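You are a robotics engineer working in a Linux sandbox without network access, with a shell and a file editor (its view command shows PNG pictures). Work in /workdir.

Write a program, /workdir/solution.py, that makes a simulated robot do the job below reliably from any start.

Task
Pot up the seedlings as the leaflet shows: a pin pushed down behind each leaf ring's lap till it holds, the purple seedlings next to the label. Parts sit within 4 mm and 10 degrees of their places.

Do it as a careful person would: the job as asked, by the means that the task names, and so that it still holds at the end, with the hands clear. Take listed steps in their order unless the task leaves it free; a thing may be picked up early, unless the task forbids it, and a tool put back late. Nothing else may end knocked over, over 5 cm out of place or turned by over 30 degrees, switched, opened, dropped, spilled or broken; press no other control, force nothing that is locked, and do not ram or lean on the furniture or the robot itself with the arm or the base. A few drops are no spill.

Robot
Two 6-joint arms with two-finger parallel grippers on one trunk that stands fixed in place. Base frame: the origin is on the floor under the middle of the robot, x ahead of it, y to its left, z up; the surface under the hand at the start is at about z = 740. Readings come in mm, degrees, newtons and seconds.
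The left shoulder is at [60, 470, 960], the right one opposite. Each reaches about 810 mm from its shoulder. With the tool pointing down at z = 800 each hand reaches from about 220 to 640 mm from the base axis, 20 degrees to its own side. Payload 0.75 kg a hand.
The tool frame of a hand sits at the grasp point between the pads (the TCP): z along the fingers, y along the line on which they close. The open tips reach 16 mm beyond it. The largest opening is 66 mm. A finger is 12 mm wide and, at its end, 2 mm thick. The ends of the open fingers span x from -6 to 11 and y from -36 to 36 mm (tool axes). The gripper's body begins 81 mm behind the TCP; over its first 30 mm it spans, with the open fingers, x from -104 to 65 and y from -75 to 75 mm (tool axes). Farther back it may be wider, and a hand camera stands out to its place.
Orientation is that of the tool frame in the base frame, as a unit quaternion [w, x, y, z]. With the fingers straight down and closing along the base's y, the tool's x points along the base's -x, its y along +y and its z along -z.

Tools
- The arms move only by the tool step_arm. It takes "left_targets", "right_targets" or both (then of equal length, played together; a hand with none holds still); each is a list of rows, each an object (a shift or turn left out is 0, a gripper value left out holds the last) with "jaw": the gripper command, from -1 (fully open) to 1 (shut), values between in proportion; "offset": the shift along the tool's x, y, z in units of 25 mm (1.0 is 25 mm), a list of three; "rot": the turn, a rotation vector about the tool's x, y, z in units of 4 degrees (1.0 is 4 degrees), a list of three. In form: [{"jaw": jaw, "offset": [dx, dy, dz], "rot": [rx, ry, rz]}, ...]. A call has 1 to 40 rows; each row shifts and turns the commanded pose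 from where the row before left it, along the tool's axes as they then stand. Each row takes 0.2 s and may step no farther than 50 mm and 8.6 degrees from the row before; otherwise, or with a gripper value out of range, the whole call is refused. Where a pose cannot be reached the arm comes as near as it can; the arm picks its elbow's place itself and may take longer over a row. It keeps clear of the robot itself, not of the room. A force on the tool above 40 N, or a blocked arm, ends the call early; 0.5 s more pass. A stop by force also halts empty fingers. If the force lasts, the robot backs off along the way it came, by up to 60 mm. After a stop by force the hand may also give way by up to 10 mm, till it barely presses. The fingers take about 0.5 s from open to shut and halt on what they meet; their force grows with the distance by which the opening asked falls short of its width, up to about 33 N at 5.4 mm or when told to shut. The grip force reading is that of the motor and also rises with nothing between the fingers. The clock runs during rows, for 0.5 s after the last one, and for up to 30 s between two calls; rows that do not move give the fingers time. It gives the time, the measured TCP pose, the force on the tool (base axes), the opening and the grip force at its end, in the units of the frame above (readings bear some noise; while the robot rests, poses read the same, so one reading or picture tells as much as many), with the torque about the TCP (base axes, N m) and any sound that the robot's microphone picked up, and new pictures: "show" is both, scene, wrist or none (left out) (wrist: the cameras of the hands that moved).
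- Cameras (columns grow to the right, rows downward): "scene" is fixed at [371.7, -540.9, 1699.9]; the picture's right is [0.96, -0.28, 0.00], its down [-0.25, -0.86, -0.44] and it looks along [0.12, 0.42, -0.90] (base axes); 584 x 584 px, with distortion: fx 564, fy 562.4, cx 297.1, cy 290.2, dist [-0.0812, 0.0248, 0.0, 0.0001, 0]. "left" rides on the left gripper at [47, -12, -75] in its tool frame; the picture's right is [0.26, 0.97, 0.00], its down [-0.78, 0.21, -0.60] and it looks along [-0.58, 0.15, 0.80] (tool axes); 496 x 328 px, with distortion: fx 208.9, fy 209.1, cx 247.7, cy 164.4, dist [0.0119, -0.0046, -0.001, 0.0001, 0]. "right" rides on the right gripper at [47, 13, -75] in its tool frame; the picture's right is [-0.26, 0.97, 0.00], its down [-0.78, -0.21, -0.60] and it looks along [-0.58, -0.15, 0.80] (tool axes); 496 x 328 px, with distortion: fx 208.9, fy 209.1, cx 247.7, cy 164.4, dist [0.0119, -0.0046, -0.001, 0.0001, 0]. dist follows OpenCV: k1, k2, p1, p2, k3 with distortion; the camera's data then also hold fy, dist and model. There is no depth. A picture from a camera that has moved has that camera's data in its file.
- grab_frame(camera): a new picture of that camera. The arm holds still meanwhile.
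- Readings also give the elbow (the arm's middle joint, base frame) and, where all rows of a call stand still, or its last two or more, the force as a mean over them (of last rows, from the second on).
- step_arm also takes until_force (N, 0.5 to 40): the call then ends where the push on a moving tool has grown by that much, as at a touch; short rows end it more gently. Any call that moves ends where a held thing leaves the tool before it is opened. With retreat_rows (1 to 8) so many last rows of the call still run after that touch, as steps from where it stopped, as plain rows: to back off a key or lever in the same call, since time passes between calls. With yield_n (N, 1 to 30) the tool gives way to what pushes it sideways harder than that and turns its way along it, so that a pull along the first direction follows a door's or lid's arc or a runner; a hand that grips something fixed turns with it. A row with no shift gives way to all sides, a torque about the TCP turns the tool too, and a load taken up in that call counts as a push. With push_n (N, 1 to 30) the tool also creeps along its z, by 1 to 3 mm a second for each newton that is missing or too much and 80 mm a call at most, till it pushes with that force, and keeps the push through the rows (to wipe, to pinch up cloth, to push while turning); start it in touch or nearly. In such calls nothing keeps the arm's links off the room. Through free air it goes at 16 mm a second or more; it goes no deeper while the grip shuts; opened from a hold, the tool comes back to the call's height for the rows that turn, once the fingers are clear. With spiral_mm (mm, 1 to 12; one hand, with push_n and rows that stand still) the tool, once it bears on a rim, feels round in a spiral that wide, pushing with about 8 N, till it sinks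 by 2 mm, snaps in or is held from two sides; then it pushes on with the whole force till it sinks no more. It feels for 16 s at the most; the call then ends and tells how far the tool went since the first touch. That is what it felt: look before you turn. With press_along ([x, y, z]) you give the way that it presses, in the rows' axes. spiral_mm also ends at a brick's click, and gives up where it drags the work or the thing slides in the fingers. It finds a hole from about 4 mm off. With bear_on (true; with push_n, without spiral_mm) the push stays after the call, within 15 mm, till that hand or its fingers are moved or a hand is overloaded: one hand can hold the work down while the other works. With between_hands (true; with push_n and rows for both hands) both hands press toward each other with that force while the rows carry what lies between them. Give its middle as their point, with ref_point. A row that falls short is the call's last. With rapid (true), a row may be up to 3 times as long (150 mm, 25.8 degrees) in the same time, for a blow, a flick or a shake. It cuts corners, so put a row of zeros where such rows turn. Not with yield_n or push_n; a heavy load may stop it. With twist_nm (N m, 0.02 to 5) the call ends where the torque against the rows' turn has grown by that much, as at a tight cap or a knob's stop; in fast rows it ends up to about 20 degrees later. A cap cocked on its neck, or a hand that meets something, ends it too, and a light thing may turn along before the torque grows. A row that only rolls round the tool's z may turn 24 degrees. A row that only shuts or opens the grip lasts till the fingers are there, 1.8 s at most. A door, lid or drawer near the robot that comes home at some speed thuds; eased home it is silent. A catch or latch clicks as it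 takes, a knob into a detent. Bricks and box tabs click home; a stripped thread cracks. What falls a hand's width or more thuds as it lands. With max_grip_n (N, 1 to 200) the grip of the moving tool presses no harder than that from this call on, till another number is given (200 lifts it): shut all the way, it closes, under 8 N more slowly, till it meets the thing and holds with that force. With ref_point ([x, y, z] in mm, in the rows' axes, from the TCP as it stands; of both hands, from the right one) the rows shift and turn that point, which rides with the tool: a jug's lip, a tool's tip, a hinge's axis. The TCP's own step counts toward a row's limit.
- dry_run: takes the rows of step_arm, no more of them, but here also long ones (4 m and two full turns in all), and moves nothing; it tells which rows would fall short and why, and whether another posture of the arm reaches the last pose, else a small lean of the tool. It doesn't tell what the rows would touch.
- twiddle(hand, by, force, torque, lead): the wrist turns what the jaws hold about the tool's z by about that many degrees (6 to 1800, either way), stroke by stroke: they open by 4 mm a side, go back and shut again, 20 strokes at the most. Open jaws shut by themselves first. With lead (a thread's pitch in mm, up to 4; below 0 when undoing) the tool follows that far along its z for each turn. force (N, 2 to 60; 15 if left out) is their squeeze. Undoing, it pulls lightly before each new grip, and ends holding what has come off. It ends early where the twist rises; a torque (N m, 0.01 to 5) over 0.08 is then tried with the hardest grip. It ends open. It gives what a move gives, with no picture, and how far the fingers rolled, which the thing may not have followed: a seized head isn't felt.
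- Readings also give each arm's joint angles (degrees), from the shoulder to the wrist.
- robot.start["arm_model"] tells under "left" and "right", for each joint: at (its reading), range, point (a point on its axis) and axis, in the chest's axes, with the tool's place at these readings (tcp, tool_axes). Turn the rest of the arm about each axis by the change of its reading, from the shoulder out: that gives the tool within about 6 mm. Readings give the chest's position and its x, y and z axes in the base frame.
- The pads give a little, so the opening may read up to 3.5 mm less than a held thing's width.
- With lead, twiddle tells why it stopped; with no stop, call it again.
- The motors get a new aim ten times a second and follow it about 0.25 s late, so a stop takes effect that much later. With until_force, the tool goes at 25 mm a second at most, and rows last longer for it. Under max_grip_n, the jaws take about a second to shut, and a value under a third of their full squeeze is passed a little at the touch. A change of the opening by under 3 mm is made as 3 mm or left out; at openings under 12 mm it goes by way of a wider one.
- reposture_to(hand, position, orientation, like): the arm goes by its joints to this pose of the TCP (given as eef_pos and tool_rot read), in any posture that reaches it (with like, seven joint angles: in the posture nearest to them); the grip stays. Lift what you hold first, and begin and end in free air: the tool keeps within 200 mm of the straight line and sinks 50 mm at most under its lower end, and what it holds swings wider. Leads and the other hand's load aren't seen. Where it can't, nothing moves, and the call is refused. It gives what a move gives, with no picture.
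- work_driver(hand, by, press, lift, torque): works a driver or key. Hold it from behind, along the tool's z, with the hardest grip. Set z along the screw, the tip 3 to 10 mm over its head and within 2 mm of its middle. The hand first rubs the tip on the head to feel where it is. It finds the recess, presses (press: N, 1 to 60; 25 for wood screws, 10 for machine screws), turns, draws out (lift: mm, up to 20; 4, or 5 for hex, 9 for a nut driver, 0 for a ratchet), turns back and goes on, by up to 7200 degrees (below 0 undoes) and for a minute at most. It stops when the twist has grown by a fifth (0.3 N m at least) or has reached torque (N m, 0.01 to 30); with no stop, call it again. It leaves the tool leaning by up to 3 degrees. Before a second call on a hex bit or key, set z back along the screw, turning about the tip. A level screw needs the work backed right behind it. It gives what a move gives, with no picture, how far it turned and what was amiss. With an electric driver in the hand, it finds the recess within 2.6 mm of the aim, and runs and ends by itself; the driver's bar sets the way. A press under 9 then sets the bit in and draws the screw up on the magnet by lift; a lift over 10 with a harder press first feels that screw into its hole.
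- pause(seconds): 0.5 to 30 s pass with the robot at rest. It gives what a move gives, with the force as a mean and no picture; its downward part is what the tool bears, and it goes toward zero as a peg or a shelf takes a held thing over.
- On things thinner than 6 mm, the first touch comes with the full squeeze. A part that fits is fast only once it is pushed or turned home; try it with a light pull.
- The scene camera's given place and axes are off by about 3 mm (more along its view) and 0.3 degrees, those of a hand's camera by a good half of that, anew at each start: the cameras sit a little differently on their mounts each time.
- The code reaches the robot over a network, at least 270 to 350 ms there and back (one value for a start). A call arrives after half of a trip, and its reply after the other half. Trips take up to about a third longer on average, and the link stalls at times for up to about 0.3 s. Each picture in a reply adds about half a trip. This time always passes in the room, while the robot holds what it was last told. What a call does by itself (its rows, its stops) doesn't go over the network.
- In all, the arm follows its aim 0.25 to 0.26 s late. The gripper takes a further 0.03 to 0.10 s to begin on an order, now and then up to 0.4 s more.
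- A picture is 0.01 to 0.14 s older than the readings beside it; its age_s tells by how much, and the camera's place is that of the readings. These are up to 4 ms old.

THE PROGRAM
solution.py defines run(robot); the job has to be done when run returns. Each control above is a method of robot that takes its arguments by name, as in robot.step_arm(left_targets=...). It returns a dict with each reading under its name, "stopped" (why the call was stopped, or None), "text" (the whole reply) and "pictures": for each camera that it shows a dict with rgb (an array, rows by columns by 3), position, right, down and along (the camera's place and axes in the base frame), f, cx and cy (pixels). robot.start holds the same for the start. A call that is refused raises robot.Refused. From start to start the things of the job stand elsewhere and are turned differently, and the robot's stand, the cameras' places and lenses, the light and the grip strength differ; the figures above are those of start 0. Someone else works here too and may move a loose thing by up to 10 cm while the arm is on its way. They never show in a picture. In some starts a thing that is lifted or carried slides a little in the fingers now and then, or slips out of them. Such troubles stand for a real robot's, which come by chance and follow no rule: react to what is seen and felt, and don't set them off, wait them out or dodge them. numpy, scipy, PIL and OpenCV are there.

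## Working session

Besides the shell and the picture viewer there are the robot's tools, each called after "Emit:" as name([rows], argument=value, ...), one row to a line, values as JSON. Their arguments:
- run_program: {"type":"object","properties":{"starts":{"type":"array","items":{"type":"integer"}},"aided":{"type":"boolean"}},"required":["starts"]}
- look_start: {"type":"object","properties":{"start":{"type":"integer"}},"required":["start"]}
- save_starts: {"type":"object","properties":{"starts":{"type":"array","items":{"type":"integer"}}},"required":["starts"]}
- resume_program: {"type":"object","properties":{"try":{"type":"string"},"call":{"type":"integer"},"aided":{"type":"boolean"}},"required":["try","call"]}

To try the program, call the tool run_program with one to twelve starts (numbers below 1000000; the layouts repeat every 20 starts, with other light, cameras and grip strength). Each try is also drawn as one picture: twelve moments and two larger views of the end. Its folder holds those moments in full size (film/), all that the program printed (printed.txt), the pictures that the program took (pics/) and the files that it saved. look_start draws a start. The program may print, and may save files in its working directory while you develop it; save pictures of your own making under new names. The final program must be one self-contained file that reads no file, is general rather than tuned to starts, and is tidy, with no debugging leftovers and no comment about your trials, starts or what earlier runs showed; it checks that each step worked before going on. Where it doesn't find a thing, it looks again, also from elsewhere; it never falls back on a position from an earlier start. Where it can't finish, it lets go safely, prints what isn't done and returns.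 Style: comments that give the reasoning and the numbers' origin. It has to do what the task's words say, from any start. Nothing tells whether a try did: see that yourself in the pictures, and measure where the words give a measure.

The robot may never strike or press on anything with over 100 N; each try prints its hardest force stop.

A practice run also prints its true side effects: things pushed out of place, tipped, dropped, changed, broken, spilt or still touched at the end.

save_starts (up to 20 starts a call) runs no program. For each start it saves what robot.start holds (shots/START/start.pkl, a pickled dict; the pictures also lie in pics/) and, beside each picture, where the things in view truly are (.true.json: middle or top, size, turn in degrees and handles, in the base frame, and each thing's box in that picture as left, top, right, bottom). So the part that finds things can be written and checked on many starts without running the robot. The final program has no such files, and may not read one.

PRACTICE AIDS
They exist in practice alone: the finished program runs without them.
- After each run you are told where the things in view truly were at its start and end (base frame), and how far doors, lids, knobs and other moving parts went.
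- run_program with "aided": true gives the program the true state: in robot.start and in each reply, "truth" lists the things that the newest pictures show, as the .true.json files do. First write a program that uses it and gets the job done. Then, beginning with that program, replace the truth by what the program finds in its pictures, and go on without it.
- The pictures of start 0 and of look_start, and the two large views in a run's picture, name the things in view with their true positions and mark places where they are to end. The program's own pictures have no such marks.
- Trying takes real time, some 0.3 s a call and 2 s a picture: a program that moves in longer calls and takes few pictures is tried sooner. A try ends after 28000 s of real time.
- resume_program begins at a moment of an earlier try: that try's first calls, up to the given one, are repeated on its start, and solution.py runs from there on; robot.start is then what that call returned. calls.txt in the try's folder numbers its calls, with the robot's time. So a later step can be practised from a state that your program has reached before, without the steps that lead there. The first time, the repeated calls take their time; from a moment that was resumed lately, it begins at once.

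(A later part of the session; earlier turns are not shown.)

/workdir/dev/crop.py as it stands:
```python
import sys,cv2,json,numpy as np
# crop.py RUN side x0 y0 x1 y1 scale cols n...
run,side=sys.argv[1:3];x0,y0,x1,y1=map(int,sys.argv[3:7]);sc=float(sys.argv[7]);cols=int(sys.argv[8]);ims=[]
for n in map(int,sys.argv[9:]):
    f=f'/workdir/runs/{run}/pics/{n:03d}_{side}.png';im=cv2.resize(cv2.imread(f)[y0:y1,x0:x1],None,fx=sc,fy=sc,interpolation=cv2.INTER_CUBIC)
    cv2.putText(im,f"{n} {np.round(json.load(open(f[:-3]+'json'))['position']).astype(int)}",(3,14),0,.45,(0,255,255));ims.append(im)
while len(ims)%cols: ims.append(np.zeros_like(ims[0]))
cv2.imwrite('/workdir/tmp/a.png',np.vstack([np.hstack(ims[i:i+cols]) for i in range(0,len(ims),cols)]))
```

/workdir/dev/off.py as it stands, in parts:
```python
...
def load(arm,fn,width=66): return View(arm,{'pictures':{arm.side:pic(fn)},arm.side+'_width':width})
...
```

View /workdir/tmp/a.png

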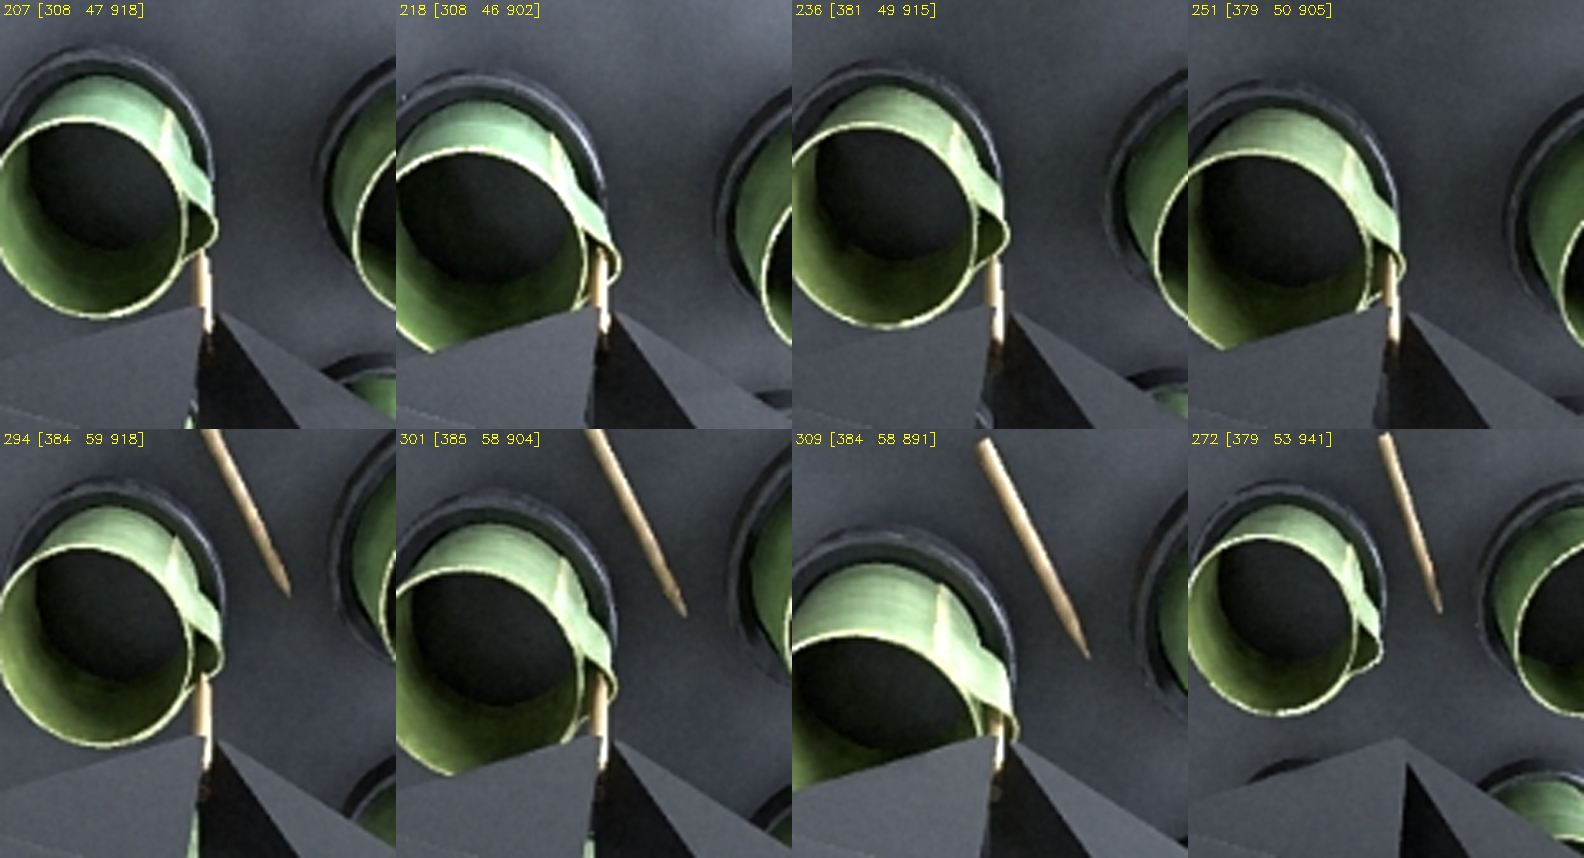

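```bash
cd /workdir && ls runs/109_start153/pics | tail -2; tail -2 runs/109_start153/calls.txt; grep -c reposture runs/109_start153/calls.txt;  grep reposture runs/109_start153/calls.txt | head -20; cat runs/109_start153/pics/251_left.json; awk '$1>=185 && $1<=240' runs/109_start153/calls.txt | awk 'NR>1{printf "%s:%.1f ",$1,$2-p}{p=$2}'; ls runs/109_start153/pics | head -30 | tr '\n' ' '; cat dev/at.sh dev/state.py
```

```text
819_left.json
819_left.png
756 1904.7 s step_arm
757 1910.5 s step_arm
3
1 2.8 s reposture_to
2 4.6 s reposture_to
29 123.3 s reposture_to
{"position": [379.1, 50.0, 904.6], "right": [-0.0139, 0.9997, 0.0163], "down": [0.7654, 0.0001, 0.6436], "along": [0.6434, 0.0215, -0.7652], "f": 208.9, "cx": 247.7, "cy": 164.4, "fy": 209.1, "dist": [0.0119, -0.0046, -0.001, 0.0001, 0], "model": "radial", "age_s": 0.034}186:1.0 187:1.9 188:2.2 189:5.5 190:4.1 191:2.0 192:1.8 193:3.4 194:2.6 195:1.7 196:4.2 197:2.4 198:1.9 199:1.6 200:1.6 201:1.2 202:1.7 203:1.2 204:1.6 205:1.7 206:1.6 207:1.2 208:1.2 209:1.2 210:1.3 211:1.0 212:1.4 213:1.2 214:1.2 215:1.3 216:1.2 217:1.2 218:1.2 219:1.8 220:2.1 221:1.8 222:1.6 223:2.0 224:1.9 225:1.2 226:1.2 227:1.9 228:2.0 229:1.6 230:1.3 231:2.7 232:2.1 233:1.8 234:4.8 235:3.2 236:2.0 237:1.8 238:1.7 239:3.4 240:1.6 000_left.json 000_left.png 000_right.json 000_right.png 000_scene.json 000_scene.png 003_right.json 003_right.png 005_right.json 005_right.png 007_right.json 007_right.png 008_right.json 008_right.png 010_right.json 010_right.png 011_right.json 011_right.png 013_right.json 013_right.png 014_right.json 014_right.png 016_right.json 016_right.png 019_left.json 019_left.png 021_left.json 021_left.png 023_left.json 023_left.png #!/bin/sh
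# dev/at.sh run name -> call number of the checkpoint
cd /workdir; for r in $1; do t=$(grep "CHECKPOINT $2" runs/$r/dbg.txt | tail -1 | sed 's/.*t=//'); echo $r $(grep " $t s" runs/$r/calls.txt); done
exec(open('dev/off.py').read())
def _unpack(o):
    if isinstance(o,tuple) and len(o)==3 and isinstance(o[0],str) and o[0]=='OBJ':
        x=object.__new__(globals()[o[1]]);vars(x).update({k:_unpack(v) for k,v in o[2].items()});return x
    if isinstance(o,dict): return {k:_unpack(v) for k,v in o.items()}
    if isinstance(o,list): return [_unpack(v) for v in o]
    return o
def state(fn): return _unpack(pickle.load(open(fn,'rb'))[0])
```

```bash
cd /workdir && cp solution.py tmp/solution_109.py && rm -rf tmp/src_109 && cp -r src tmp/src_109 && cat dev/mk.sh && cat > solution.py <<'E'
def run(robot):
    s=robot.start
    print({k:s[k] for k in('time','left_eef_pos','left_width','left_grip_force','left_force')})
    r=robot.grab_frame(camera='left')
    print([(t['name'][-5:],t['centre'],t['yaw'],t['tilt']) for t in r['truth'] if abs(t['centre'][0]-430)<30 and abs(t['centre'][1]-40)<40])
E
python3 - <<'E'
import json,glob,numpy as np
for f in sorted(glob.glob('/workdir/runs/109_start154/pics/*.json'))[100:215]:
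    j=json.load(open(f));print(f.split('/')[-1][:5],*np.round(j['position']).astype(int),end='|')
E
```

```text
#!/bin/sh
cd /workdir; cat src/s*.py > solution.py; [ -n "$1" ] && cat dev/dbg.py dev/$1.py >> solution.py; python3 -m py_compile solution.py && echo built
376_l 432 164 887|378_l 433 164 926|381_r 348 -7 996|382_r 340 -278 1009|383_r 431 -230 933|389_r 328 27 888|394_r 330 28 860|396_r 330 29 928|398_l 287 6 922|399_l 300 29 924|404_l 307 99 939|405_l 312 186 998|406_l 291 208 1034|408_l 242 118 1033|409_l 237 112 935|410_l 251 195 995|411_l 234 220 1032|412_l 175 137 1032|413_l 270 314 1034|414_l 329 116 936|415_l 332 185 996|416_l 330 117 936|417_l 329 119 915|424_l 329 118 947|426_r 351 -9 997|427_r 510 -132 927|432_r 328 28 891|435_r 329 28 860|438_r 329 28 926|440_l 287 4 921|441_l 301 29 925|446_l 377 112 939|447_l 311 183 996|448_l 291 207 1034|449_l 242 118 1032|450_l 303 113 938|452_l 247 195 995|453_l 228 222 1034|454_l 170 138 1032|455_l 267 316 1033|456_l 404 115 938|457_l 334 186 993|458_l 402 117 938|459_l 401 118 919|468_l 401 118 947|471_r 346 -9 1001|472_r 340 -279 1007|473_r 471 -316 934|478_r 327 27 892|481_r 331 25 862|483_r 331 25 929|485_l 291 5 921|486_l 301 28 926|492_l 444 126 940|493_l 311 184 994|494_l 289 208 1033|495_l 241 118 1033|496_l 380 115 938|497_l 252 194 994|498_l 235 220 1032|499_l 177 137 1032|500_l 270 315 1033|509_l 299 28 928|510_l 440 117 956|511_l 466 137 956|512_l 424 92 954|513_l 286 27 923|517_l 463 118 938|518_l 458 120 912|519_l 455 112 915|524_l 457 116 943|534_l 456 111 941|537_l 467 132 959|538_l 423 91 948|540_r 346 -11 995|541_r 343 -15 1032|542_r 411 -75 1034|543_r 203 66 1037|544_r 271 -71 1034|545_r 383 -53 1037|546_r 353 -33 1034|547_r 355 -313 937|554_r 327 27 888|558_r 326 26 861|560_r 326 26 927|562_l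 286 3 924|563_l 298 27 924|567_l 296 169 939|568_l 311 185 994|569_l 292 208 1031|570_l 242 119 1034|572_l 238 185 938|573_l 252 195 994|574_l 236 219 1033|575_l 175 137 1032|576_l 272 316 1033|577_l 330 184 936|578_l 329 187 915|582_l 330 185 948|584_r 350 -11 995|585_r 345 -15 1034|586_r 414 -75 1036|587_r 202 64 1037|588_r 271 -75 1032|589_r 386 -50 1034|590_r 352 -35 1033|592_r 411 -139 933|596_r 326 26 892|599_r 330 28 860|601_r 330 28 925|603_l 288 5 926|604_l 300 28 924|608_l 364 181 937|609_l 312 184 995|610_l 290 209 1034|
```

Emit:
resume_program(try="109_start153", call=218, aided=true)

```text
start 153: the program ran to its end; ended at 573 s after 1 calls; force stops 0; side effects: pot pin is still touched; picture: runs/110_start153/film.png
truly, at the start (base frame, mm): black potting tray middle [473.0, -17.0, 757.0], turned -76.0 degrees; rolled leaf ring middle [385.0, 361.0, 765.0], turned -78.0 degrees; green plug seedling middle [388.0, -249.0, 789.0], turned 59.0 degrees; rolled leaf ring middle [381.0, 285.0, 765.0], turned -133.0 degrees; green plug seedling middle [501.0, -313.0, 789.0], turned -89.0 degrees; rolled leaf ring middle [469.0, 355.0, 765.0], turned -33.0 degrees; green plug seedling middle [388.0, -395.0, 789.0], turned -89.0 degrees; rolled leaf ring middle [464.0, 279.0, 765.0], turned -88.0 degrees; purple plug seedling middle [499.0, -233.0, 789.0], turned -89.0 degrees; rolled leaf ring middle [551.0, 354.0, 765.0], turned -113.0 degrees; purple plug seedling middle [386.0, -315.0, 789.0], turned -89.0 degrees; purple plug seedling middle [502.0, -393.0, 789.0], turned -89.0 degrees; yellow row label middle [591.0, -291.0, 789.0], turned -89.0 degrees; palm rib pin middle [380.0, 206.0, 768.0], turned 177.0 degrees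; parts board middle [471.0, -314.0, 754.0], turned -89.0 degrees; parts board middle [501.0, 285.0, 786.0], turned -93.0 degrees
truly, at the end (base frame, mm): black potting tray middle [428.0, 58.0, 757.0], turned -177.0 degrees; rolled leaf ring middle [496.0, 109.0, 771.0], turned -178.0 degrees; green plug seedling middle [388.0, -249.0, 789.0], turned 59.0 degrees; rolled leaf ring middle [426.0, 106.0, 771.0], turned -177.0 degrees; rolled leaf ring middle [429.0, 37.0, 772.0], turned -176.0 degrees; green plug seedling middle [388.0, -395.0, 789.0], turned -89.0 degrees; rolled leaf ring middle [360.0, 31.0, 771.0], turned -177.0 degrees; rolled leaf ring middle [356.0, 101.0, 771.0], turned -177.0 degrees; purple plug seedling middle [386.0, -315.0, 789.0], turned -89.0 degrees; rolled leaf ring middle [499.0, 38.0, 771.0], turned -179.0 degrees; purple plug seedling middle [502.0, -393.0, 789.0], turned -89.0 degrees; yellow row label middle [591.0, -291.0, 789.0], turned -89.0 degrees; palm rib pin middle [428.0, 56.0, 789.0], turned -135.0 degrees; palm rib pin middle [468.0, 202.0, 768.0], turned 177.0 degrees; parts board middle [501.0, 286.0, 786.0], turned -93.0 degrees; parts board middle [471.0, -314.0, 754.0], turned -89.0 degrees
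{'time': 572.5, 'left_eef_pos': [430.4, 52.4, 808.9], 'left_width': 2.6, 'left_grip_force': 5.0, 'left_force': [0.4, -0.9, 6.3]}
[(' tray', [428.0, 58.0, 757.0], -177.0, 0), (' ring', [429.0, 37.0, 772.0], -176.0, 5), ('b pin', [428.0, 56.0, 789.0], -135.0, 1)]
```

```bash
cd /workdir && cat > solution.py <<'E'
def run(robot):
    def J(opening,force,rows=4,**k):
        if force: k['max_grip_n']=force
        r=robot.step_arm(left_targets=[{'jaw':1-2*opening/66}]*rows,**k)
        print(opening,force,rows,'->',r['time'],r['left_width'],r['left_grip_force'],r['stopped'])
        return r
    print(J(0,None)['text'][:600])
    print(J(0,200)['text'][:600])
    J(0,200);J(0,200,10);J(0,30);J(0,20);J(0,200)
    for f in 4,4,4,6,6,6,7.5,7.5,10,10,15,15,25,25:
        J(12,200);J(0,f,7);J(0,200);J(0,200)
E
```

```text
(no output)
```

Emit:
resume_program(try="109_start153", call=218, aided=true)

```text
start 153: the program ran to its end; ended at 691 s after 63 calls; force stops 0; side effects: none; picture: runs/111_start153/film.png
truly, at the start (base frame, mm): black potting tray middle [473.0, -17.0, 757.0], turned -76.0 degrees; rolled leaf ring middle [385.0, 361.0, 765.0], turned -78.0 degrees; green plug seedling middle [388.0, -249.0, 789.0], turned 59.0 degrees; rolled leaf ring middle [381.0, 285.0, 765.0], turned -133.0 degrees; green plug seedling middle [501.0, -313.0, 789.0], turned -89.0 degrees; rolled leaf ring middle [469.0, 355.0, 765.0], turned -33.0 degrees; green plug seedling middle [388.0, -395.0, 789.0], turned -89.0 degrees; rolled leaf ring middle [464.0, 279.0, 765.0], turned -88.0 degrees; purple plug seedling middle [499.0, -233.0, 789.0], turned -89.0 degrees; rolled leaf ring middle [551.0, 354.0, 765.0], turned -113.0 degrees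; purple plug seedling middle [386.0, -315.0, 789.0], turned -89.0 degrees; purple plug seedling middle [502.0, -393.0, 789.0], turned -89.0 degrees; yellow row label middle [591.0, -291.0, 789.0], turned -89.0 degrees; palm rib pin middle [380.0, 206.0, 768.0], turned 177.0 degrees; parts board middle [471.0, -314.0, 754.0], turned -89.0 degrees; parts board middle [501.0, 285.0, 786.0], turned -93.0 degrees
truly, at the end (base frame, mm): black potting tray middle [429.0, 58.0, 757.0], turned -177.0 degrees; rolled leaf ring middle [496.0, 109.0, 771.0], turned -178.0 degrees; green plug seedling middle [388.0, -249.0, 789.0], turned 59.0 degrees; rolled leaf ring middle [427.0, 106.0, 771.0], turned -177.0 degrees; rolled leaf ring middle [431.0, 34.0, 771.0], turned 152.0 degrees; green plug seedling middle [388.0, -395.0, 789.0], turned -89.0 degrees; rolled leaf ring middle [360.0, 31.0, 771.0], turned -177.0 degrees; rolled leaf ring middle [356.0, 100.0, 771.0], turned -177.0 degrees; purple plug seedling middle [386.0, -315.0, 789.0], turned -89.0 degrees; rolled leaf ring middle [499.0, 38.0, 771.0], turned -179.0 degrees; purple plug seedling middle [502.0, -393.0, 789.0], turned -89.0 degrees; yellow row label middle [591.0, -291.0, 789.0], turned -89.0 degrees; palm rib pin middle [440.0, 50.0, 786.0], turned -127.0 degrees; palm rib pin middle [468.0, 202.0, 768.0], turned 177.0 degrees; parts board middle [501.0, 286.0, 786.0], turned -93.0 degrees; parts board middle [471.0, -314.0, 754.0], turned -89.0 degrees
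4,
0 200 4 -> 575.8 2.2 4.3 None
time: 575.8
left_eef_pos: [430.2, 52.7, 808.1]
left_tool_rot: [0.022, 0.122, 0.992, 0.017]
left_force: [1.3, 0.0, 4.1]
left_mean force: [1.01, -0.87, 5.13]
left_torque: [-0.03, 0.01, -0.05]
left_width: 2.2
left_grip_force: 4.3
left_joint angles: [49.6, 51.2, 0.0, 57.1, -3.4, 71.2, 36.5]
left_elbow: [236.1, 263.9, 1102.1]
right_eef_pos: [309.4, -467.7, 974.3]
right_tool_rot: [-0.007, 0.016, 1.0, 0.003]
right_force: [-0.8, 1.0, 0.3]
right_mean force: [-0.59, 0.69, -0.12]
right_torque: [-0.05, -0.09, -0.05]
right_width: 66.0
right_grip_force: 0.0
right_joint angles: [0.2, -17.6, 0.0, 125.0, 0.4, 
0 200 4 -> 577.4 2.2 4.9 None
0 200 10 -> 580.2 2.2 4.0 None
0 30 4 -> 581.8 2.2 4.0 None
0 20 4 -> 583.5 1.5 24.8 None
0 200 4 -> 585.2 1.5 25.0 None
12 200 4 -> 587.0 12.6 0.1 None
0 4 7 -> 589.6 2.2 5.7 None
0 200 4 -> 591.2 1.5 24.7 None
0 200 4 -> 592.8 1.5 24.6 None
12 200 4 -> 594.6 12.6 0.0 None
0 4 7 -> 597.1 2.2 5.7 None
0 200 4 -> 598.7 1.5 25.2 None
0 200 4 -> 600.3 1.5 24.3 None
12 200 4 -> 602.0 12.6 0.2 None
0 4 7 -> 604.8 2.0 5.2 None
0 200 4 -> 606.5 1.5 25.4 None
0 200 4 -> 608.1 1.5 24.6 None
12 200 4 -> 610.0 12.4 0.0 None
0 6 7 -> 612.8 2.0 6.7 None
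0 200 4 -> 614.4 1.5 25.2 None
0 200 4 -> 616.0 1.5 25.1 None
12 200 4 -> 617.9 12.4 0.1 None
0 6 7 -> 620.3 2.0 6.4 None
0 200 4 -> 621.9 1.5 24.8 None
0 200 4 -> 623.5 1.5 25.1 None
12 200 4 -> 625.4 12.6 0.1 None
0 6 7 -> 628.0 0.0 23.9 None
0 200 4 -> 629.6 0.0 24.1 None
0 200 4 -> 631.2 0.0 24.6 None
12 200 4 -> 633.0 12.1 0.0 None
0 7.5 7 -> 635.5 0.0 24.7 None
0 200 4 -> 637.1 0.0 24.0 None
0 200 4 -> 638.7 0.0 24.6 None
12 200 4 -> 640.5 12.1 0.0 None
0 7.5 7 -> 643.1 0.0 0.0 None
0 200 4 -> 644.7 0.0 0.1 None
0 200 4 -> 646.4 0.0 0.0 None
12 200 4 -> 648.2 11.9 0.1 None
0 10 7 -> 650.6 0.0 19.8 None
0 200 4 -> 652.2 0.0 19.9 None
0 200 4 -> 653.9 0.0 19.3 None
12 200 4 -> 655.7 11.9 0.0 None
0 10 7 -> 658.1 0.2 0.0 None
0 200 4 -> 659.7 0.2 0.1 None
0 200 4 -> 661.3 0.2 0.1 None
12 200 4 -> 663.1 12.1 0.0 None
0 15 7 -> 665.6 0.0 2.2 None
0 200 4 -> 667.2 0.0 1.8 None
0 200 4 -> 668.8 0.0 2.0 None
12 200 4 -> 670.6 12.1 0.1 None
0 15 7 -> 673.1 0.0 4.1 None
0 200 4 -> 674.7 0.0 4.0 None
0 200 4 -> 676.3 0.0 4.4 None
12 200 4 -> 678.1 12.1 0.0 None
0 25 7 -> 680.5 0.0 19.6 None
0 200 4 -> 682.2 0.0 20.2 None
0 200 4 -> 683.8 0.0 19.7 None
12 200 4 -> 685.6 12.1 0.1 None
0 25 7 -> 688.1 0.0 19.5 None
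0 200 4 -> 689.7 0.0 18.9 None
0 200 4 -> 691.3 0.0 19.9 None
```

```bash
cd /workdir && cat runs/111_start153/printed.txt | tr '\n' '|' | cut -c1-4000
```

```text
0 None 4 -> 574.1 2.2 4.5 None|time: 574.1|left_eef_pos: [430.2, 52.7, 808.2]|left_tool_rot: [0.022, 0.122, 0.992, 0.017]|left_force: [1.7, -0.7, 4.4]|left_mean force: [0.82, -0.53, 5.12]|left_torque: [-0.02, 0.03, -0.05]|left_width: 2.2|left_grip_force: 4.5|left_joint angles: [49.6, 51.2, 0.0, 57.1, -3.4, 71.2, 36.5]|left_elbow: [236.1, 263.9, 1102.1]|right_eef_pos: [309.4, -467.7, 974.3]|right_tool_rot: [-0.007, 0.016, 1.0, 0.003]|right_force: [-1.9, 0.9, -0.4]|right_mean force: [-0.31, 0.75, 0.07]|right_torque: [-0.05, -0.06, -0.04]|right_width: 66.0|right_grip_force: 0.3|right_joint angles: [0.2, -17.6, 0.0, 125.0, 0.4,|0 200 4 -> 575.8 2.2 4.3 None|time: 575.8|left_eef_pos: [430.2, 52.7, 808.1]|left_tool_rot: [0.022, 0.122, 0.992, 0.017]|left_force: [1.3, 0.0, 4.1]|left_mean force: [1.01, -0.87, 5.13]|left_torque: [-0.03, 0.01, -0.05]|left_width: 2.2|left_grip_force: 4.3|left_joint angles: [49.6, 51.2, 0.0, 57.1, -3.4, 71.2, 36.5]|left_elbow: [236.1, 263.9, 1102.1]|right_eef_pos: [309.4, -467.7, 974.3]|right_tool_rot: [-0.007, 0.016, 1.0, 0.003]|right_force: [-0.8, 1.0, 0.3]|right_mean force: [-0.59, 0.69, -0.12]|right_torque: [-0.05, -0.09, -0.05]|right_width: 66.0|right_grip_force: 0.0|right_joint angles: [0.2, -17.6, 0.0, 125.0, 0.4, |0 200 4 -> 577.4 2.2 4.9 None|0 200 10 -> 580.2 2.2 4.0 None|0 30 4 -> 581.8 2.2 4.0 None|0 20 4 -> 583.5 1.5 24.8 None|0 200 4 -> 585.2 1.5 25.0 None|12 200 4 -> 587.0 12.6 0.1 None|0 4 7 -> 589.6 2.2 5.7 None|0 200 4 -> 591.2 1.5 24.7 None|0 200 4 -> 592.8 1.5 24.6 None|12 200 4 -> 594.6 12.6 0.0 None|0 4 7 -> 597.1 2.2 5.7 None|0 200 4 -> 598.7 1.5 25.2 None|0 200 4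 -> 600.3 1.5 24.3 None|12 200 4 -> 602.0 12.6 0.2 None|0 4 7 -> 604.8 2.0 5.2 None|0 200 4 -> 606.5 1.5 25.4 None|0 200 4 -> 608.1 1.5 24.6 None|12 200 4 -> 610.0 12.4 0.0 None|0 6 7 -> 612.8 2.0 6.7 None|0 200 4 -> 614.4 1.5 25.2 None|0 200 4 -> 616.0 1.5 25.1 None|12 200 4 -> 617.9 12.4 0.1 None|0 6 7 -> 620.3 2.0 6.4 None|0 200 4 -> 621.9 1.5 24.8 None|0 200 4 -> 623.5 1.5 25.1 None|12 200 4 -> 625.4 12.6 0.1 None|0 6 7 -> 628.0 0.0 23.9 None|0 200 4 -> 629.6 0.0 24.1 None|0 200 4 -> 631.2 0.0 24.6 None|12 200 4 -> 633.0 12.1 0.0 None|0 7.5 7 -> 635.5 0.0 24.7 None|0 200 4 -> 637.1 0.0 24.0 None|0 200 4 -> 638.7 0.0 24.6 None|12 200 4 -> 640.5 12.1 0.0 None|0 7.5 7 -> 643.1 0.0 0.0 None|0 200 4 -> 644.7 0.0 0.1 None|0 200 4 -> 646.4 0.0 0.0 None|12 200 4 -> 648.2 11.9 0.1 None|0 10 7 -> 650.6 0.0 19.8 None|0 200 4 -> 652.2 0.0 19.9 None|0 200 4 -> 653.9 0.0 19.3 None|12 200 4 -> 655.7 11.9 0.0 None|0 10 7 -> 658.1 0.2 0.0 None|0 200 4 -> 659.7 0.2 0.1 None|0 200 4 -> 661.3 0.2 0.1 None|12 200 4 -> 663.1 12.1 0.0 None|0 15 7 -> 665.6 0.0 2.2 None|0 200 4 -> 667.2 0.0 1.8 None|0 200 4 -> 668.8 0.0 2.0 None|12 200 4 -> 670.6 12.1 0.1 None|0 15 7 -> 673.1 0.0 4.1 None|0 200 4 -> 674.7 0.0 4.0 None|0 200 4 -> 676.3 0.0 4.4 None|12 200 4 -> 678.1 12.1 0.0 None|0 25 7 -> 680.5 0.0 19.6 None|0 200 4 -> 682.2 0.0 20.2 None|0 200 4 -> 683.8 0.0 19.7 None|12 200 4 -> 685.6 12.1 0.1 None|0 25 7 -> 688.1 0.0 19.5 None|0 200 4 -> 689.7 0.0 18.9 None|0 200 4 -> 691.3 0.0 19.9 None|
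```

```bash
cd /workdir && for r in 105 106; do echo == $r; cut -c1-220 runs/${r}_start138/dbg.txt | grep -v "  view" | head -24; sed -n '/^def T(a)/,$p' runs/${r}_start138/solution.py | tail -22; head -3 runs/${r}_start138/calls.txt; done; grep -n "GRIP" src/*.py
```

```text
== 105
== grip 200 [475.7 332.3 795.4] F [ 1.6 -0.1 -0.2] w 1.2 g 30.1
[('b pin', [474.0, 336.0, 768.0], -172.0, 3), ('board', [448.0, 418.0, 786.0], -82.0, 0)] lean 0.11611983300489319
lifted [474.3 332.5 804.8] F [-0.7  1.3 -0.9] w 1.2 g 30.0
[('b pin', [473.0, 336.0, 777.0], -172.0, 2), ('board', [448.0, 418.0, 786.0], -82.0, 0)]
later [474.3 332.5 804.8] F [-1.8 -0.2 -2. ] w 1.2 g 29.9
down [474.7 332.4 795.6] F [-0.9 -0.3 -0.2] w 1.2 g 29.5
[('b pin', [473.0, 337.0, 768.0], -173.0, 5)]
== grip 200 [474.5 333.6 796.1] F [-2.4 -0.2  0. ] w 1.2 g 30.2
[('b pin', [473.0, 337.0, 768.0], -175.0, 5), ('board', [448.0, 418.0, 786.0], -82.0, 0)] lean 0.3376221516398007
lifted [475.3 333.7 806.5] F [ 1.9 -1.2 -0.7] w 1.4 g 29.7
[('b pin', [474.0, 338.0, 778.0], -179.0, 3), ('board', [448.0, 419.0, 786.0], -82.0, 0)]
later [474.9 333.9 806.5] F [ 0.6  0.  -0.7] w 1.4 g 29.7
down [475.  333.1 796.1] F [ 0.7  0.  -1.2] w 1.4 g 30.3
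[('b pin', [474.0, 337.0, 768.0], -180.0, 3)]
== grip 3 [474.7 333.9 795.5] F [ 1.6 -0.7  0.2] w 2.4 g 1.9
[('b pin', [474.0, 337.0, 768.0], 180.0, 3), ('board', [448.0, 419.0, 786.0], -82.0, 0)] lean 0.4763644339732861
lifted [477.  333.2 807.7] F [ 4.6 -1.5 -0.2] w 2.3 g 2.1
[('b pin', [476.0, 337.0, 780.0], -178.0, 1), ('board', [448.0, 419.0, 786.0], -82.0, 0)]
later [476.8 333.3 807.4] F [ 5.5 -1.2 -0.2] w 2.4 g 2.5
down [475.3 333.7 795.4] F [ 2.3 -0.2  1. ] w 2.4 g 2.4
[('b pin', [474.0, 337.0, 768.0], 178.0, 1)]
== grip 200 [476.  333.5 795.5] F [-6.1  0.7  0.7] w 1.4 g 30.5
[('b pin', [474.0, 337.0, 768.0], 178.0, 1), ('board', [448.0, 419.0, 786.0], -82.0, 0)] lean 0.010351686281840113
lifted [476.4 333.4 831.8] F [-1.9  1.4  1. ] w 1.4 g 30.1
def T(a):
    a.look();r=a.reply
    return [(t['name'][-5:],t['centre'],t['yaw'],t['tilt']) for t in r['truth'] if ('pin' in t['name'] and apart(t['centre'],a.place)<25) or 'parts board' in t['name']]
def P(a,tag): log(tag,a.place.round(1),'F',a.force,'w',a.width,'g',a.reply['left_grip_force'])
def run(robot):
    s=pickle.load(open('/workdir/tmp/103_start138.pk','rb'));j=_unpack(s[0]);robot.first=s[2];j.failures=collections.Counter()
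    for a in j.left,j.right: a.robot=robot;a.read(robot.start);a.command=a.joints.copy()
    a=j.left;a.opening=24
    try:
        a.reposture(a.place+10*UP,a.axes)
        seat = Pin(Ring.POCKET + (Pin.HEIGHT - Pin.DEPTH) * UP, np.eye(3)).carried(j.on_tray(ring_seat(3)))
        pin=Pin([473,336,789],np.eye(3))
        for force,lift in (200,10),(200,10),(3,10),(200,35):
            Pin.GRIP=(0.0,force)
            j.take(a,pin,seat);pin=a.source;P(a,f'== grip {force}');log(T(a),'lean',tilt_of(-a.axes[:,2]))
            a.move(a.grip.place+lift*UP,step=8,free=False);P(a,'lifted');log(T(a));P(a,'later')
            if lift>20: break
            a.move(a.grip.place,step=8,free=False);P(a,'down');j.let_go(a,seat);log(T(a))
    except Trouble as e: log('TROUBLE',e)
    finally: dump(robot)
1 1.9 s reposture_to
2 3.9 s reposture_to
3 9.3 s step_arm
== 106
== grip 200 (0, 2, 0) [474.3 331.8 795.6] F [-5.   1.7 -0.4] w 1.2 g 30.1
[('b pin', [473.0, 336.0, 768.0], -172.0, 2), ('board', [448.0, 418.0, 786.0], -82.0, 0), ('board', [424.0, -208.0, 754.0], -86.0, 0)]
lifted [472.8 333.  830.1] F [ 1.3 -1.9 -1.6] w 1.2 g 30.2
[('b pin', [472.0, 336.0, 802.0], -170.0, 3), ('board', [448.0, 418.0, 786.0], -82.0, 0), ('board', [424.0, -208.0, 754.0], -86.0, 0)]
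[([497.0, 326.0, 749.0], 90)]
TROUBLE the fingers have missed the pin
    a.look();r=a.reply
    return [(t['name'][-5:],t['centre'],t['yaw'],t['tilt']) for t in r['truth'] if ('pin' in t['name'] and apart(t['centre'],a.place)<25) or 'parts board' in t['name']]
def P(a,tag): log(tag,a.place.round(1),'F',a.force,'w',a.width,'g',a.reply['left_grip_force'])
def run(robot):
    s=pickle.load(open('/workdir/tmp/103_start138.pk','rb'));j=_unpack(s[0]);robot.first=s[2];j.failures=collections.Counter()
    for a in j.left,j.right: a.robot=robot;a.read(robot.start);a.command=a.joints.copy()
    a=j.left;a.opening=24
    try:
        a.reposture(a.place+10*UP,a.axes)
        seat = Pin(Ring.POCKET + (Pin.HEIGHT - Pin.DEPTH) * UP, np.eye(3)).carried(j.on_tray(ring_seat(3)))
        pin=Pin([473,336,789],np.eye(3))
        for force,off in PLAN:
            Pin.GRIP=(0.0,force);Pin.IN_HAND=np.array([4.0,0,7])+off
            j.take(a,pin,seat);pin=a.source;P(a,f'== grip {force} {off}');log(T(a))
            a.move(a.grip.place+35*UP,step=8,free=False);P(a,'lifted');t=T(a);log(t)
            if t[-1][3]==0 and a.width>SHUT:
                foot=a.held.foot*[1,0,1];hole=a.grip.point(a.held.foot)
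                a.bring(foot,hole+18*UP,a.grip.axes,0.5,4);a.move(a.place-17*UP,step=3,free=False)
            else: a.move(a.grip.place,step=8,free=False)
            j.let_go(a,seat);log([(t['centre'],t['tilt']) for t in things(a.reply,'pin') if apart(t['centre'],a.place)<30])
    except Trouble as e: log('TROUBLE',e)
    finally: dump(robot)
1 1.9 s reposture_to
2 3.9 s reposture_to
3 9.3 s step_arm
src/s5_ring.py:6:#   OPENING  of the fingers that come down on it; GRIP: the opening and force that hold it
src/s5_ring.py:70:    OPENING, GRIP, CARRY = 16.0, (0.0, 10), 851.0
src/s6_pin.py:7:    OPENING, GRIP, CARRY = 24.0, (0.0, 4), 865.0  # fingers that shut fast could drive it into its holder's wall
src/s7_plant.py:12:    OPENING, GRIP, CARRY = 48.0, (0.0, 6), 892.0  # the soft plug gives by 4 mm at that
src/s7_plant.py:95:    OPENING, GRIP, CARRY = OPEN, (0.0, 6), 930.0
src/s9_steps.py:185:        arm.jaws(*part.GRIP, rows=7)
```

```bash
cd /workdir && python3 dev/crop.py 109_start154 left 130 0 370 220 1.3 5 485 486 492 496 509 513 517 518 519 524 534 537 538 510 511
```

```text
(no output)
```

View /workdir/tmp/a.png

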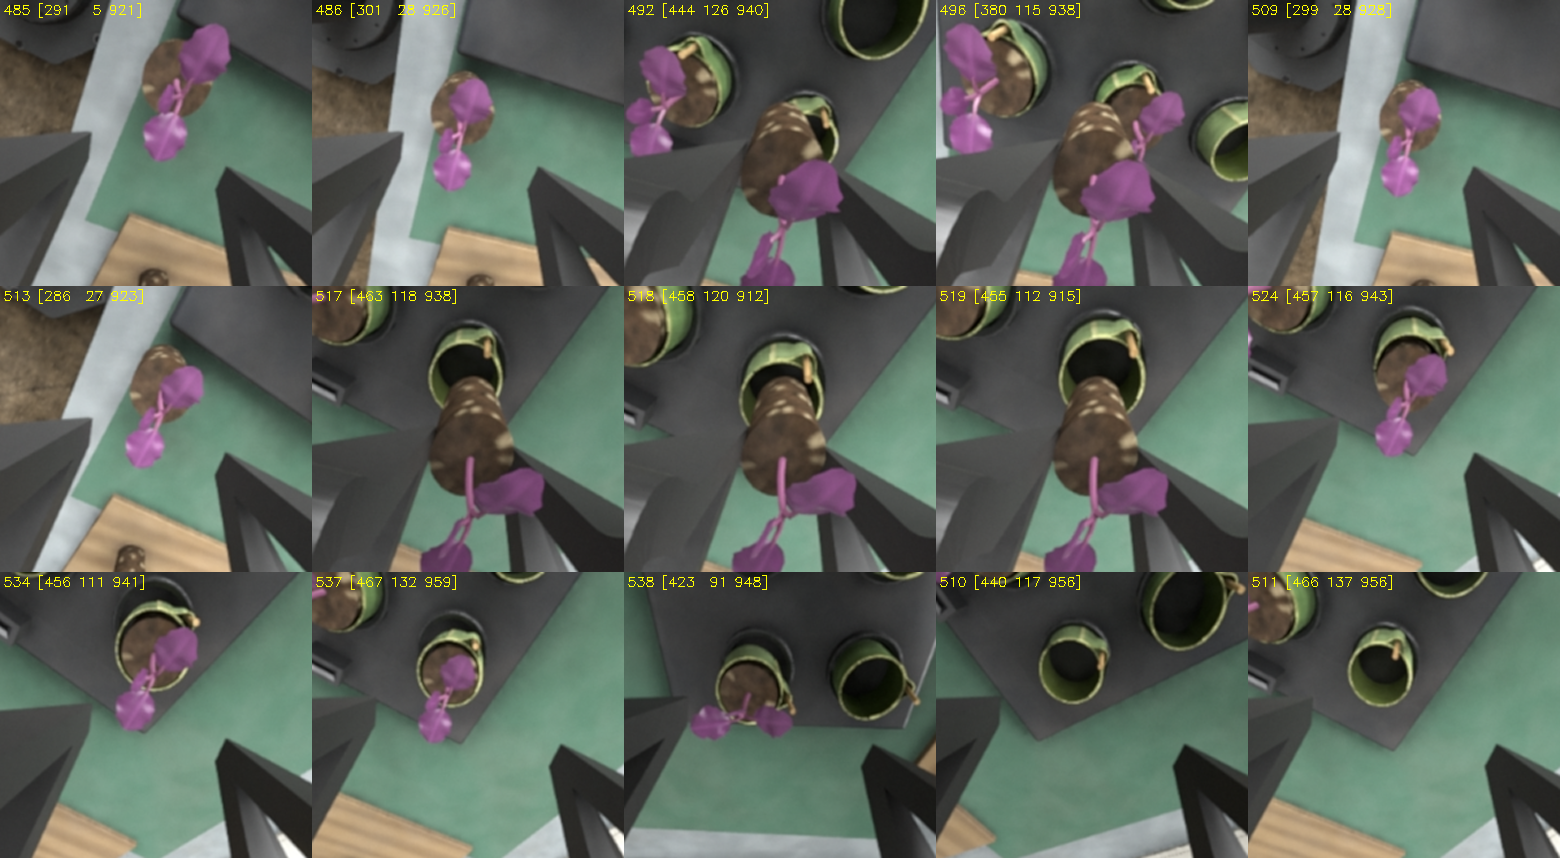

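```bash
cd /workdir && cat src/s8*.py
```

```text
# ---------------------------------------------------------------------------
# The job
# ---------------------------------------------------------------------------
CLEAR = 870.0  # from this height of the TCP the empty fingers clear leaves, label and card
MOST_TWIST = 7.0  # the task's 10 degrees, less what a fit may err
REST = np.array([250.0, 0.0, 10.0])  # ahead of its shoulder, a hand is out of the other one's way
WORK_YAW = -180.0  # the tray's label side toward the right arm, its front toward the left


def view_pose(arm, target, facing, lean, height):
    """A hand pose whose camera sees the target above the fingers, where nothing hides it."""
    axes = attitude(facing, lean)
    eye_height = height + (axes @ arm.mount)[2]
    eye = at(target - heading(facing) * (eye_height - target[2]) * np.tan(np.radians(lean + 16)), eye_height)
    return arm.within_reach(eye - axes @ arm.mount, axes), axes


def look_at(arm, target, twist=0.0, lean=5.0, height=900.0):
    """Take a picture of a place; `twist` turns the hand away from the arm's own direction."""
    target = np.asarray(target, float)
    clear = max(CLEAR, arm.held.CARRY if arm.held else 0)
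    arm.opening = arm.opening if arm.held else OPEN  # shut fingers hide half of the picture
    view = arm.travel(*view_pose(arm, target, arm.facing(target) + twist, lean, height), clear, look=True)
    if arm.held:
        arm.held.carried(view.tool).hide(view)
    return view


def holds(arm, places, lean):
    """The ways to hold a part with that lean, in the hand's frame, that leave the arm room at all its places."""
    part = places[0]
    for facing in places[-1].FACINGS:
        axes = attitude(facing, lean).T
        held = part.put(part.IN_HAND - axes @ part.PIVOT, axes)
        if all(arm.slack(*place.raised(up).hand_pose(held)) > 0 for place in places for up in (0, 50)):
            yield held


def plan_grip(arm, *places):
    """The most upright of those holds, or None."""
    return next((held for lean in range(0, places[0].MOST_LEAN + 1, 2) for held in holds(arm, places, lean)), None)


def ring_seat(socket):
    """Where a ring belongs in the tray's frame: its lap faces the front."""
    return Ring(SOCKETS[socket] + (SEAT + Ring.HEIGHT) * UP, np.eye(3))


def seedling_seat(socket):
    return Seedling(SOCKETS[socket] + (SEAT + Seedling.HEIGHT) * UP, np.eye(3), "purple" if socket < 3 else "green", True)


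@contextlib.contextmanager
def squeezing(arm):
    """Hold a ring from outside for a while, squashed by 3 mm, which takes about 1.5 N.

    At 5 mm the leaf would tear. So the opening is set: feeling for a force, the fingers overshoot.
    """
    for gap in 4, -3:
        arm.jaws(2 * Ring.RADIUS + gap)
    try:
        yield
    finally:
        arm.jaws(2 * Ring.RADIUS + 0.5)  # freed all at once, it would jump aside


def park(arm):
    if np.linalg.norm(arm.place - arm.shoulder - REST) > 40:
        arm.travel(arm.shoulder + REST, DOWN, 930)


class Job:
    def __init__(self, robot):
        self.left, self.right = Arm(robot, "left"), Arm(robot, "right")
        self.tray = self.goal = self.mat = None  # the tray's pose, where it is best worked on, and the mat
        self.seated = {}  # what sits in the tray, by kind and socket, in the tray's frame
        self.loose = []  # parts that were seen elsewhere
        self.doubtful = []  # rings that show no rim and lap from near: they may stand on their heads, and are left until last
        self.missing = []  # places where a seedling was lost, and may still lie
        self.board = BOARD  # height of the rings' and pins' board as the left arm reads it
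        self.board_pose, self.holder = None, 0  # that board, and the holder whose pin is next
        self.failures = collections.Counter()  # of each step
        self.inspected = False

    def use(self, arm):
        """Only one arm at a time works over the table. Returns it, once the other one is parked."""
        park(self.right if arm is self.left else self.left)
        return arm

    # -- getting one's bearings --

    def find_tray(self, arm, yaw=None):
        """Look for the tray from high up, from one place after another."""
        middle = np.array([470.0, 40.0, PLATE]) if self.tray is None else at(self.tray, PLATE)
        for dx, dy, twist in (0, 0, 0), (0, 0, 40), (-70, 70, -40), (-70, -70, 0), (60, 70, 20), (60, -70, -20):
            view = look_at(arm, middle + [dx, dy, 0], twist, 12, 970)
            fit = search_tray(view, yaw)
            if fit:
                return view, fit
        raise Trouble("the tray is not seen")

    def get_bearings(self, arm):
        """Calibrate an arm and its camera on the tray. Returns the pictures taken."""
        side = np.sign(arm.shoulder[1])
        for _ in range(3):
            view, fit = self.find_tray(arm)
            tray = fit.values[:3]
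            # Each joint's offset shows only if the views differ in that joint.
            views = [view] + [look_at(arm, at(tray, PLATE), side * twist, lean, height) for twist, lean, height in (
                (-55, 15, 900), (-20, 30, 880), (0, 0, 870), (35, 15, 870), (75, 25, 900), (60, 0, 930))]
            boards = [look_at(arm, at(tray + [-40, side * reach, 0], PLATE), twist, 0, 960)
                      for reach, twist in ((200, 0), (330, 0))]
            calibrate_mount(arm, views + boards)
            for _ in range(2):  # the second round starts from better guesses
                sightings = []
                for view in views:
                    view.correct()
                    fit = fit_tray(view, tray, rough=True) or search_tray(view)
                    if fit:
                        fit.values[2] = tray[2] + wrap(fit.values[2] - tray[2])
                        sightings.append((view, fit))
                        tray, misses = calibrate(arm, sightings)
            if len(sightings) >= 5 and np.sort(misses)[-2] < 6:
                self.tray = tray
                for view in views + boards:
                    view.correct()
                return views + boards
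        raise Trouble(f"the {arm.side} camera's pictures of the tray do not agree")

    def track_tray(self, view, *also):
        """Update the tray's pose from a picture, where parts may be in the way. Returns how far it has moved, or None."""
        view, parts = copy.copy(view), [*map(self.on_tray, (*self.seated.values(), *also)), *self.loose]
        for hides_rims in True, False:  # the rings hide the collars, but their rims serve as well
            unhidden, view.free = view.free, view.free.copy()
            for part in parts:
                if isinstance(part, Ring) != hides_rims:
                    part.hide(view)
        rims = [Curve(ring.point(Ring.RIM), view.light, "line", 5, unhidden)
                for ring in self.seated.values() if isinstance(ring, Ring)]
        fit = fit_tray(view, self.tray, marks=rims) or search_tray(view, self.tray[2])
        if not fit:
            return None
        before, self.tray = self.tray, fit.values[:3]
        return float(np.linalg.norm(corners(self.tray) - corners(before), axis=1).max())

    def on_tray(self, body):
        """A body that is given in the tray's frame, in the base frame."""
        return body.carried(Body(at(self.tray, 0), about_z(self.tray[2])))

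    def in_tray(self, body):
        return body.within(Body(at(self.tray, 0), about_z(self.tray[2])))

    def over_tray(self, points, margin=0):
        return (np.abs(self.in_tray(Body(points, np.eye(3))).place)[..., :2] < TRAY_HALF + margin).all(-1)

    def on_mat(self, point):
        return self.mat.room(point[None])[0] > 0

    def see_tray(self, arm):
        """Go and look at the whole tray. Returns how far it has moved."""
        moved = self.track_tray(look_at(arm, at(self.tray, PLATE), 0, 10, 930))
        if moved is None:
            self.tray, moved = self.find_tray(arm, self.tray[2])[1].values[:3], np.inf
        return moved

    # -- step 1: the tray --

    def work_place(self):
        """Where on the mat the left hand reaches all collars, and the right one the slot, most upright."""
        middles, outline = self.mat.places(90), corners((0, 0, WORK_YAW))
        edge = np.concatenate([np.linspace(a, b, 8) for a, b in zip(outline, np.roll(outline, 1, 0))])
        # Beside its near corner on the right, a seedling must have room to be passed from hand to hand.
        passing = placed([90, TRAY_HALF[1] + 24, 0], (0, 0, WORK_YAW))
        middles = middles[(self.mat.room(middles[:, None] + edge).min(1) > 10) & (self.mat.room(middles + passing) > 36)]
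        if not len(middles):
            raise Trouble("there is no room for the tray on the mat")
        sockets = middles[:, None] + placed(SOCKETS, (0, 0, WORK_YAW))
        left = self.left.lean_for(sockets, self.left.facing(middles.mean(0))).max(1)
        right = self.right.lean_for(middles + placed(SLOT, (0, 0, WORK_YAW)), WORK_YAW + 270)
        # Pins want an upright hand more than the label does.
        effort = np.maximum(left, (right - 12) / 2) + 0.01 * middles[:, 0]
        return np.r_[middles[effort.argmin(), :2], WORK_YAW]

    def handles(self):
        """The places between two empty collars, and the hand's facings there, in the tray's frame."""
        return [((SOCKETS[a] + SOCKETS[b]) / 2, bearing(SOCKETS[a] - SOCKETS[b]) + side)
                for a, b in ((1, 4), (4, 5), (1, 2), (3, 4), (0, 1), (2, 5)) for side in (90, -90)
                if ("ring", a) not in self.seated and ("ring", b) not in self.seated]

    def tray_within(self, leeway):
        """Whether the tray is near enough to its work place, or can't be dragged any more."""
        return self.goal is not None and (not self.handles() or max(
            apart(self.goal, self.tray) / 16, abs(wrap(self.goal[2] - self.tray[2])) / 7) < leeway)

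    def pull_tray(self):
        """Draw a tray that is too far off toward the mat's middle, the shut fingers hooked into its nearest collar."""
        arm, way = self.left, unit(at(self.mat.middle, 0) - at(self.tray, 0))
        empty = [place for socket, place in enumerate(placed(SOCKETS, self.tray)) if ("ring", socket) not in self.seated]
        collar = at(min(empty, key=lambda place: apart(place, arm.shoulder)), SEAT + 4)
        lean = arm.lean_for(collar, arm.facing(collar))
        if lean > 45:  # the gripper's body would come down on the tray
            raise Trouble("the tray is out of reach")
        axes = attitude(arm.facing(collar), lean)
        arm.travel(collar + 40 * UP - axes @ TIP, axes, CLEAR)
        try:
            arm.jaws(0)
            for shift in 0 * way, 80 * way, 70 * way, 70 * way + 40 * UP:  # it leaves the collar's wall before it rises
                arm.move(collar + shift - axes @ TIP, axes, 8, free=False)
        finally:
            arm.opening = OPEN

    def drag_tray(self, goals):
        """Slide the tray through some poses, a finger hooked into each of two neighbouring collars.

        A single round collar would twist in the fingers.
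        """
        arm = self.left

        def hand_path(between, facing, lean, rows_each):
            poses = [self.tray]
            for goal in goals:
                change = np.r_[(goal - poses[-1])[:2], wrap(goal[2] - poses[-1][2])]
                rows = rows_each * max(np.linalg.norm(change[:2]) / 10, abs(change[2]) / 3)
                poses += list(poses[-1] + np.outer(eased(rows), change))
            turned = [attitude(pose[2] + facing, lean) for pose in poses]
            return [(at(placed(between, pose), PLATE + 3) - axes @ TIP, axes) for pose, axes in zip(poses, turned)]

        plan = next(((*handle, lean) for lean in range(0, 40, 4) for handle in self.handles()
                     if all(arm.slack(*pose) > 1 for pose in hand_path(*handle, lean, 0.1))), None)
        if plan is None:
            self.pull_tray()
            return
        place, axes = hand_path(*plan, 0)[0]
        moved = self.track_tray(arm.travel(place + 55 * UP, axes, CLEAR, look=True))
        if moved is None or moved > 15:
            return
        path = hand_path(*plan, 1)
        arm.move(*path[0], step=8)
        try:
            arm.jaws(0, 20, 8)
            if abs(arm.width - 31) < 4:  # the collars' bores are 30 mm apart
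                arm.follow([arm.joints_for(*pose) for pose in path[1:]], free=False)
                self.tray = goals[-1]
        finally:
            arm.jaws(OPEN)

    def seat_tray(self, _):
        """Bring the tray within reach. It is turned where the mat has most room."""
        if self.mat:
            self.see_tray(self.use(self.left))
        else:
            views = [view for arm in (self.right, self.left) for view in self.get_bearings(self.use(arm))]
            self.mat = Mat(views, self.tray)
        goal = self.goal = self.work_place()
        roomy = self.mat.places(min(self.mat.room_map.max() - 3, np.hypot(*TRAY_HALF) + 18))
        middle = roomy[np.linalg.norm(roomy[:, :2] - goal[:2], axis=1).argmin(), :2]
        for _ in range(8):
            if self.tray_within(1):
                return
            twist = abs(wrap(goal[2] - self.tray[2]))
            self.drag_tray([goal] if twist < 15 else [np.r_[middle, self.tray[2]], np.r_[middle, goal[2]]])
            self.see_tray(self.left)
        raise Trouble("the tray does not follow the hand")
```

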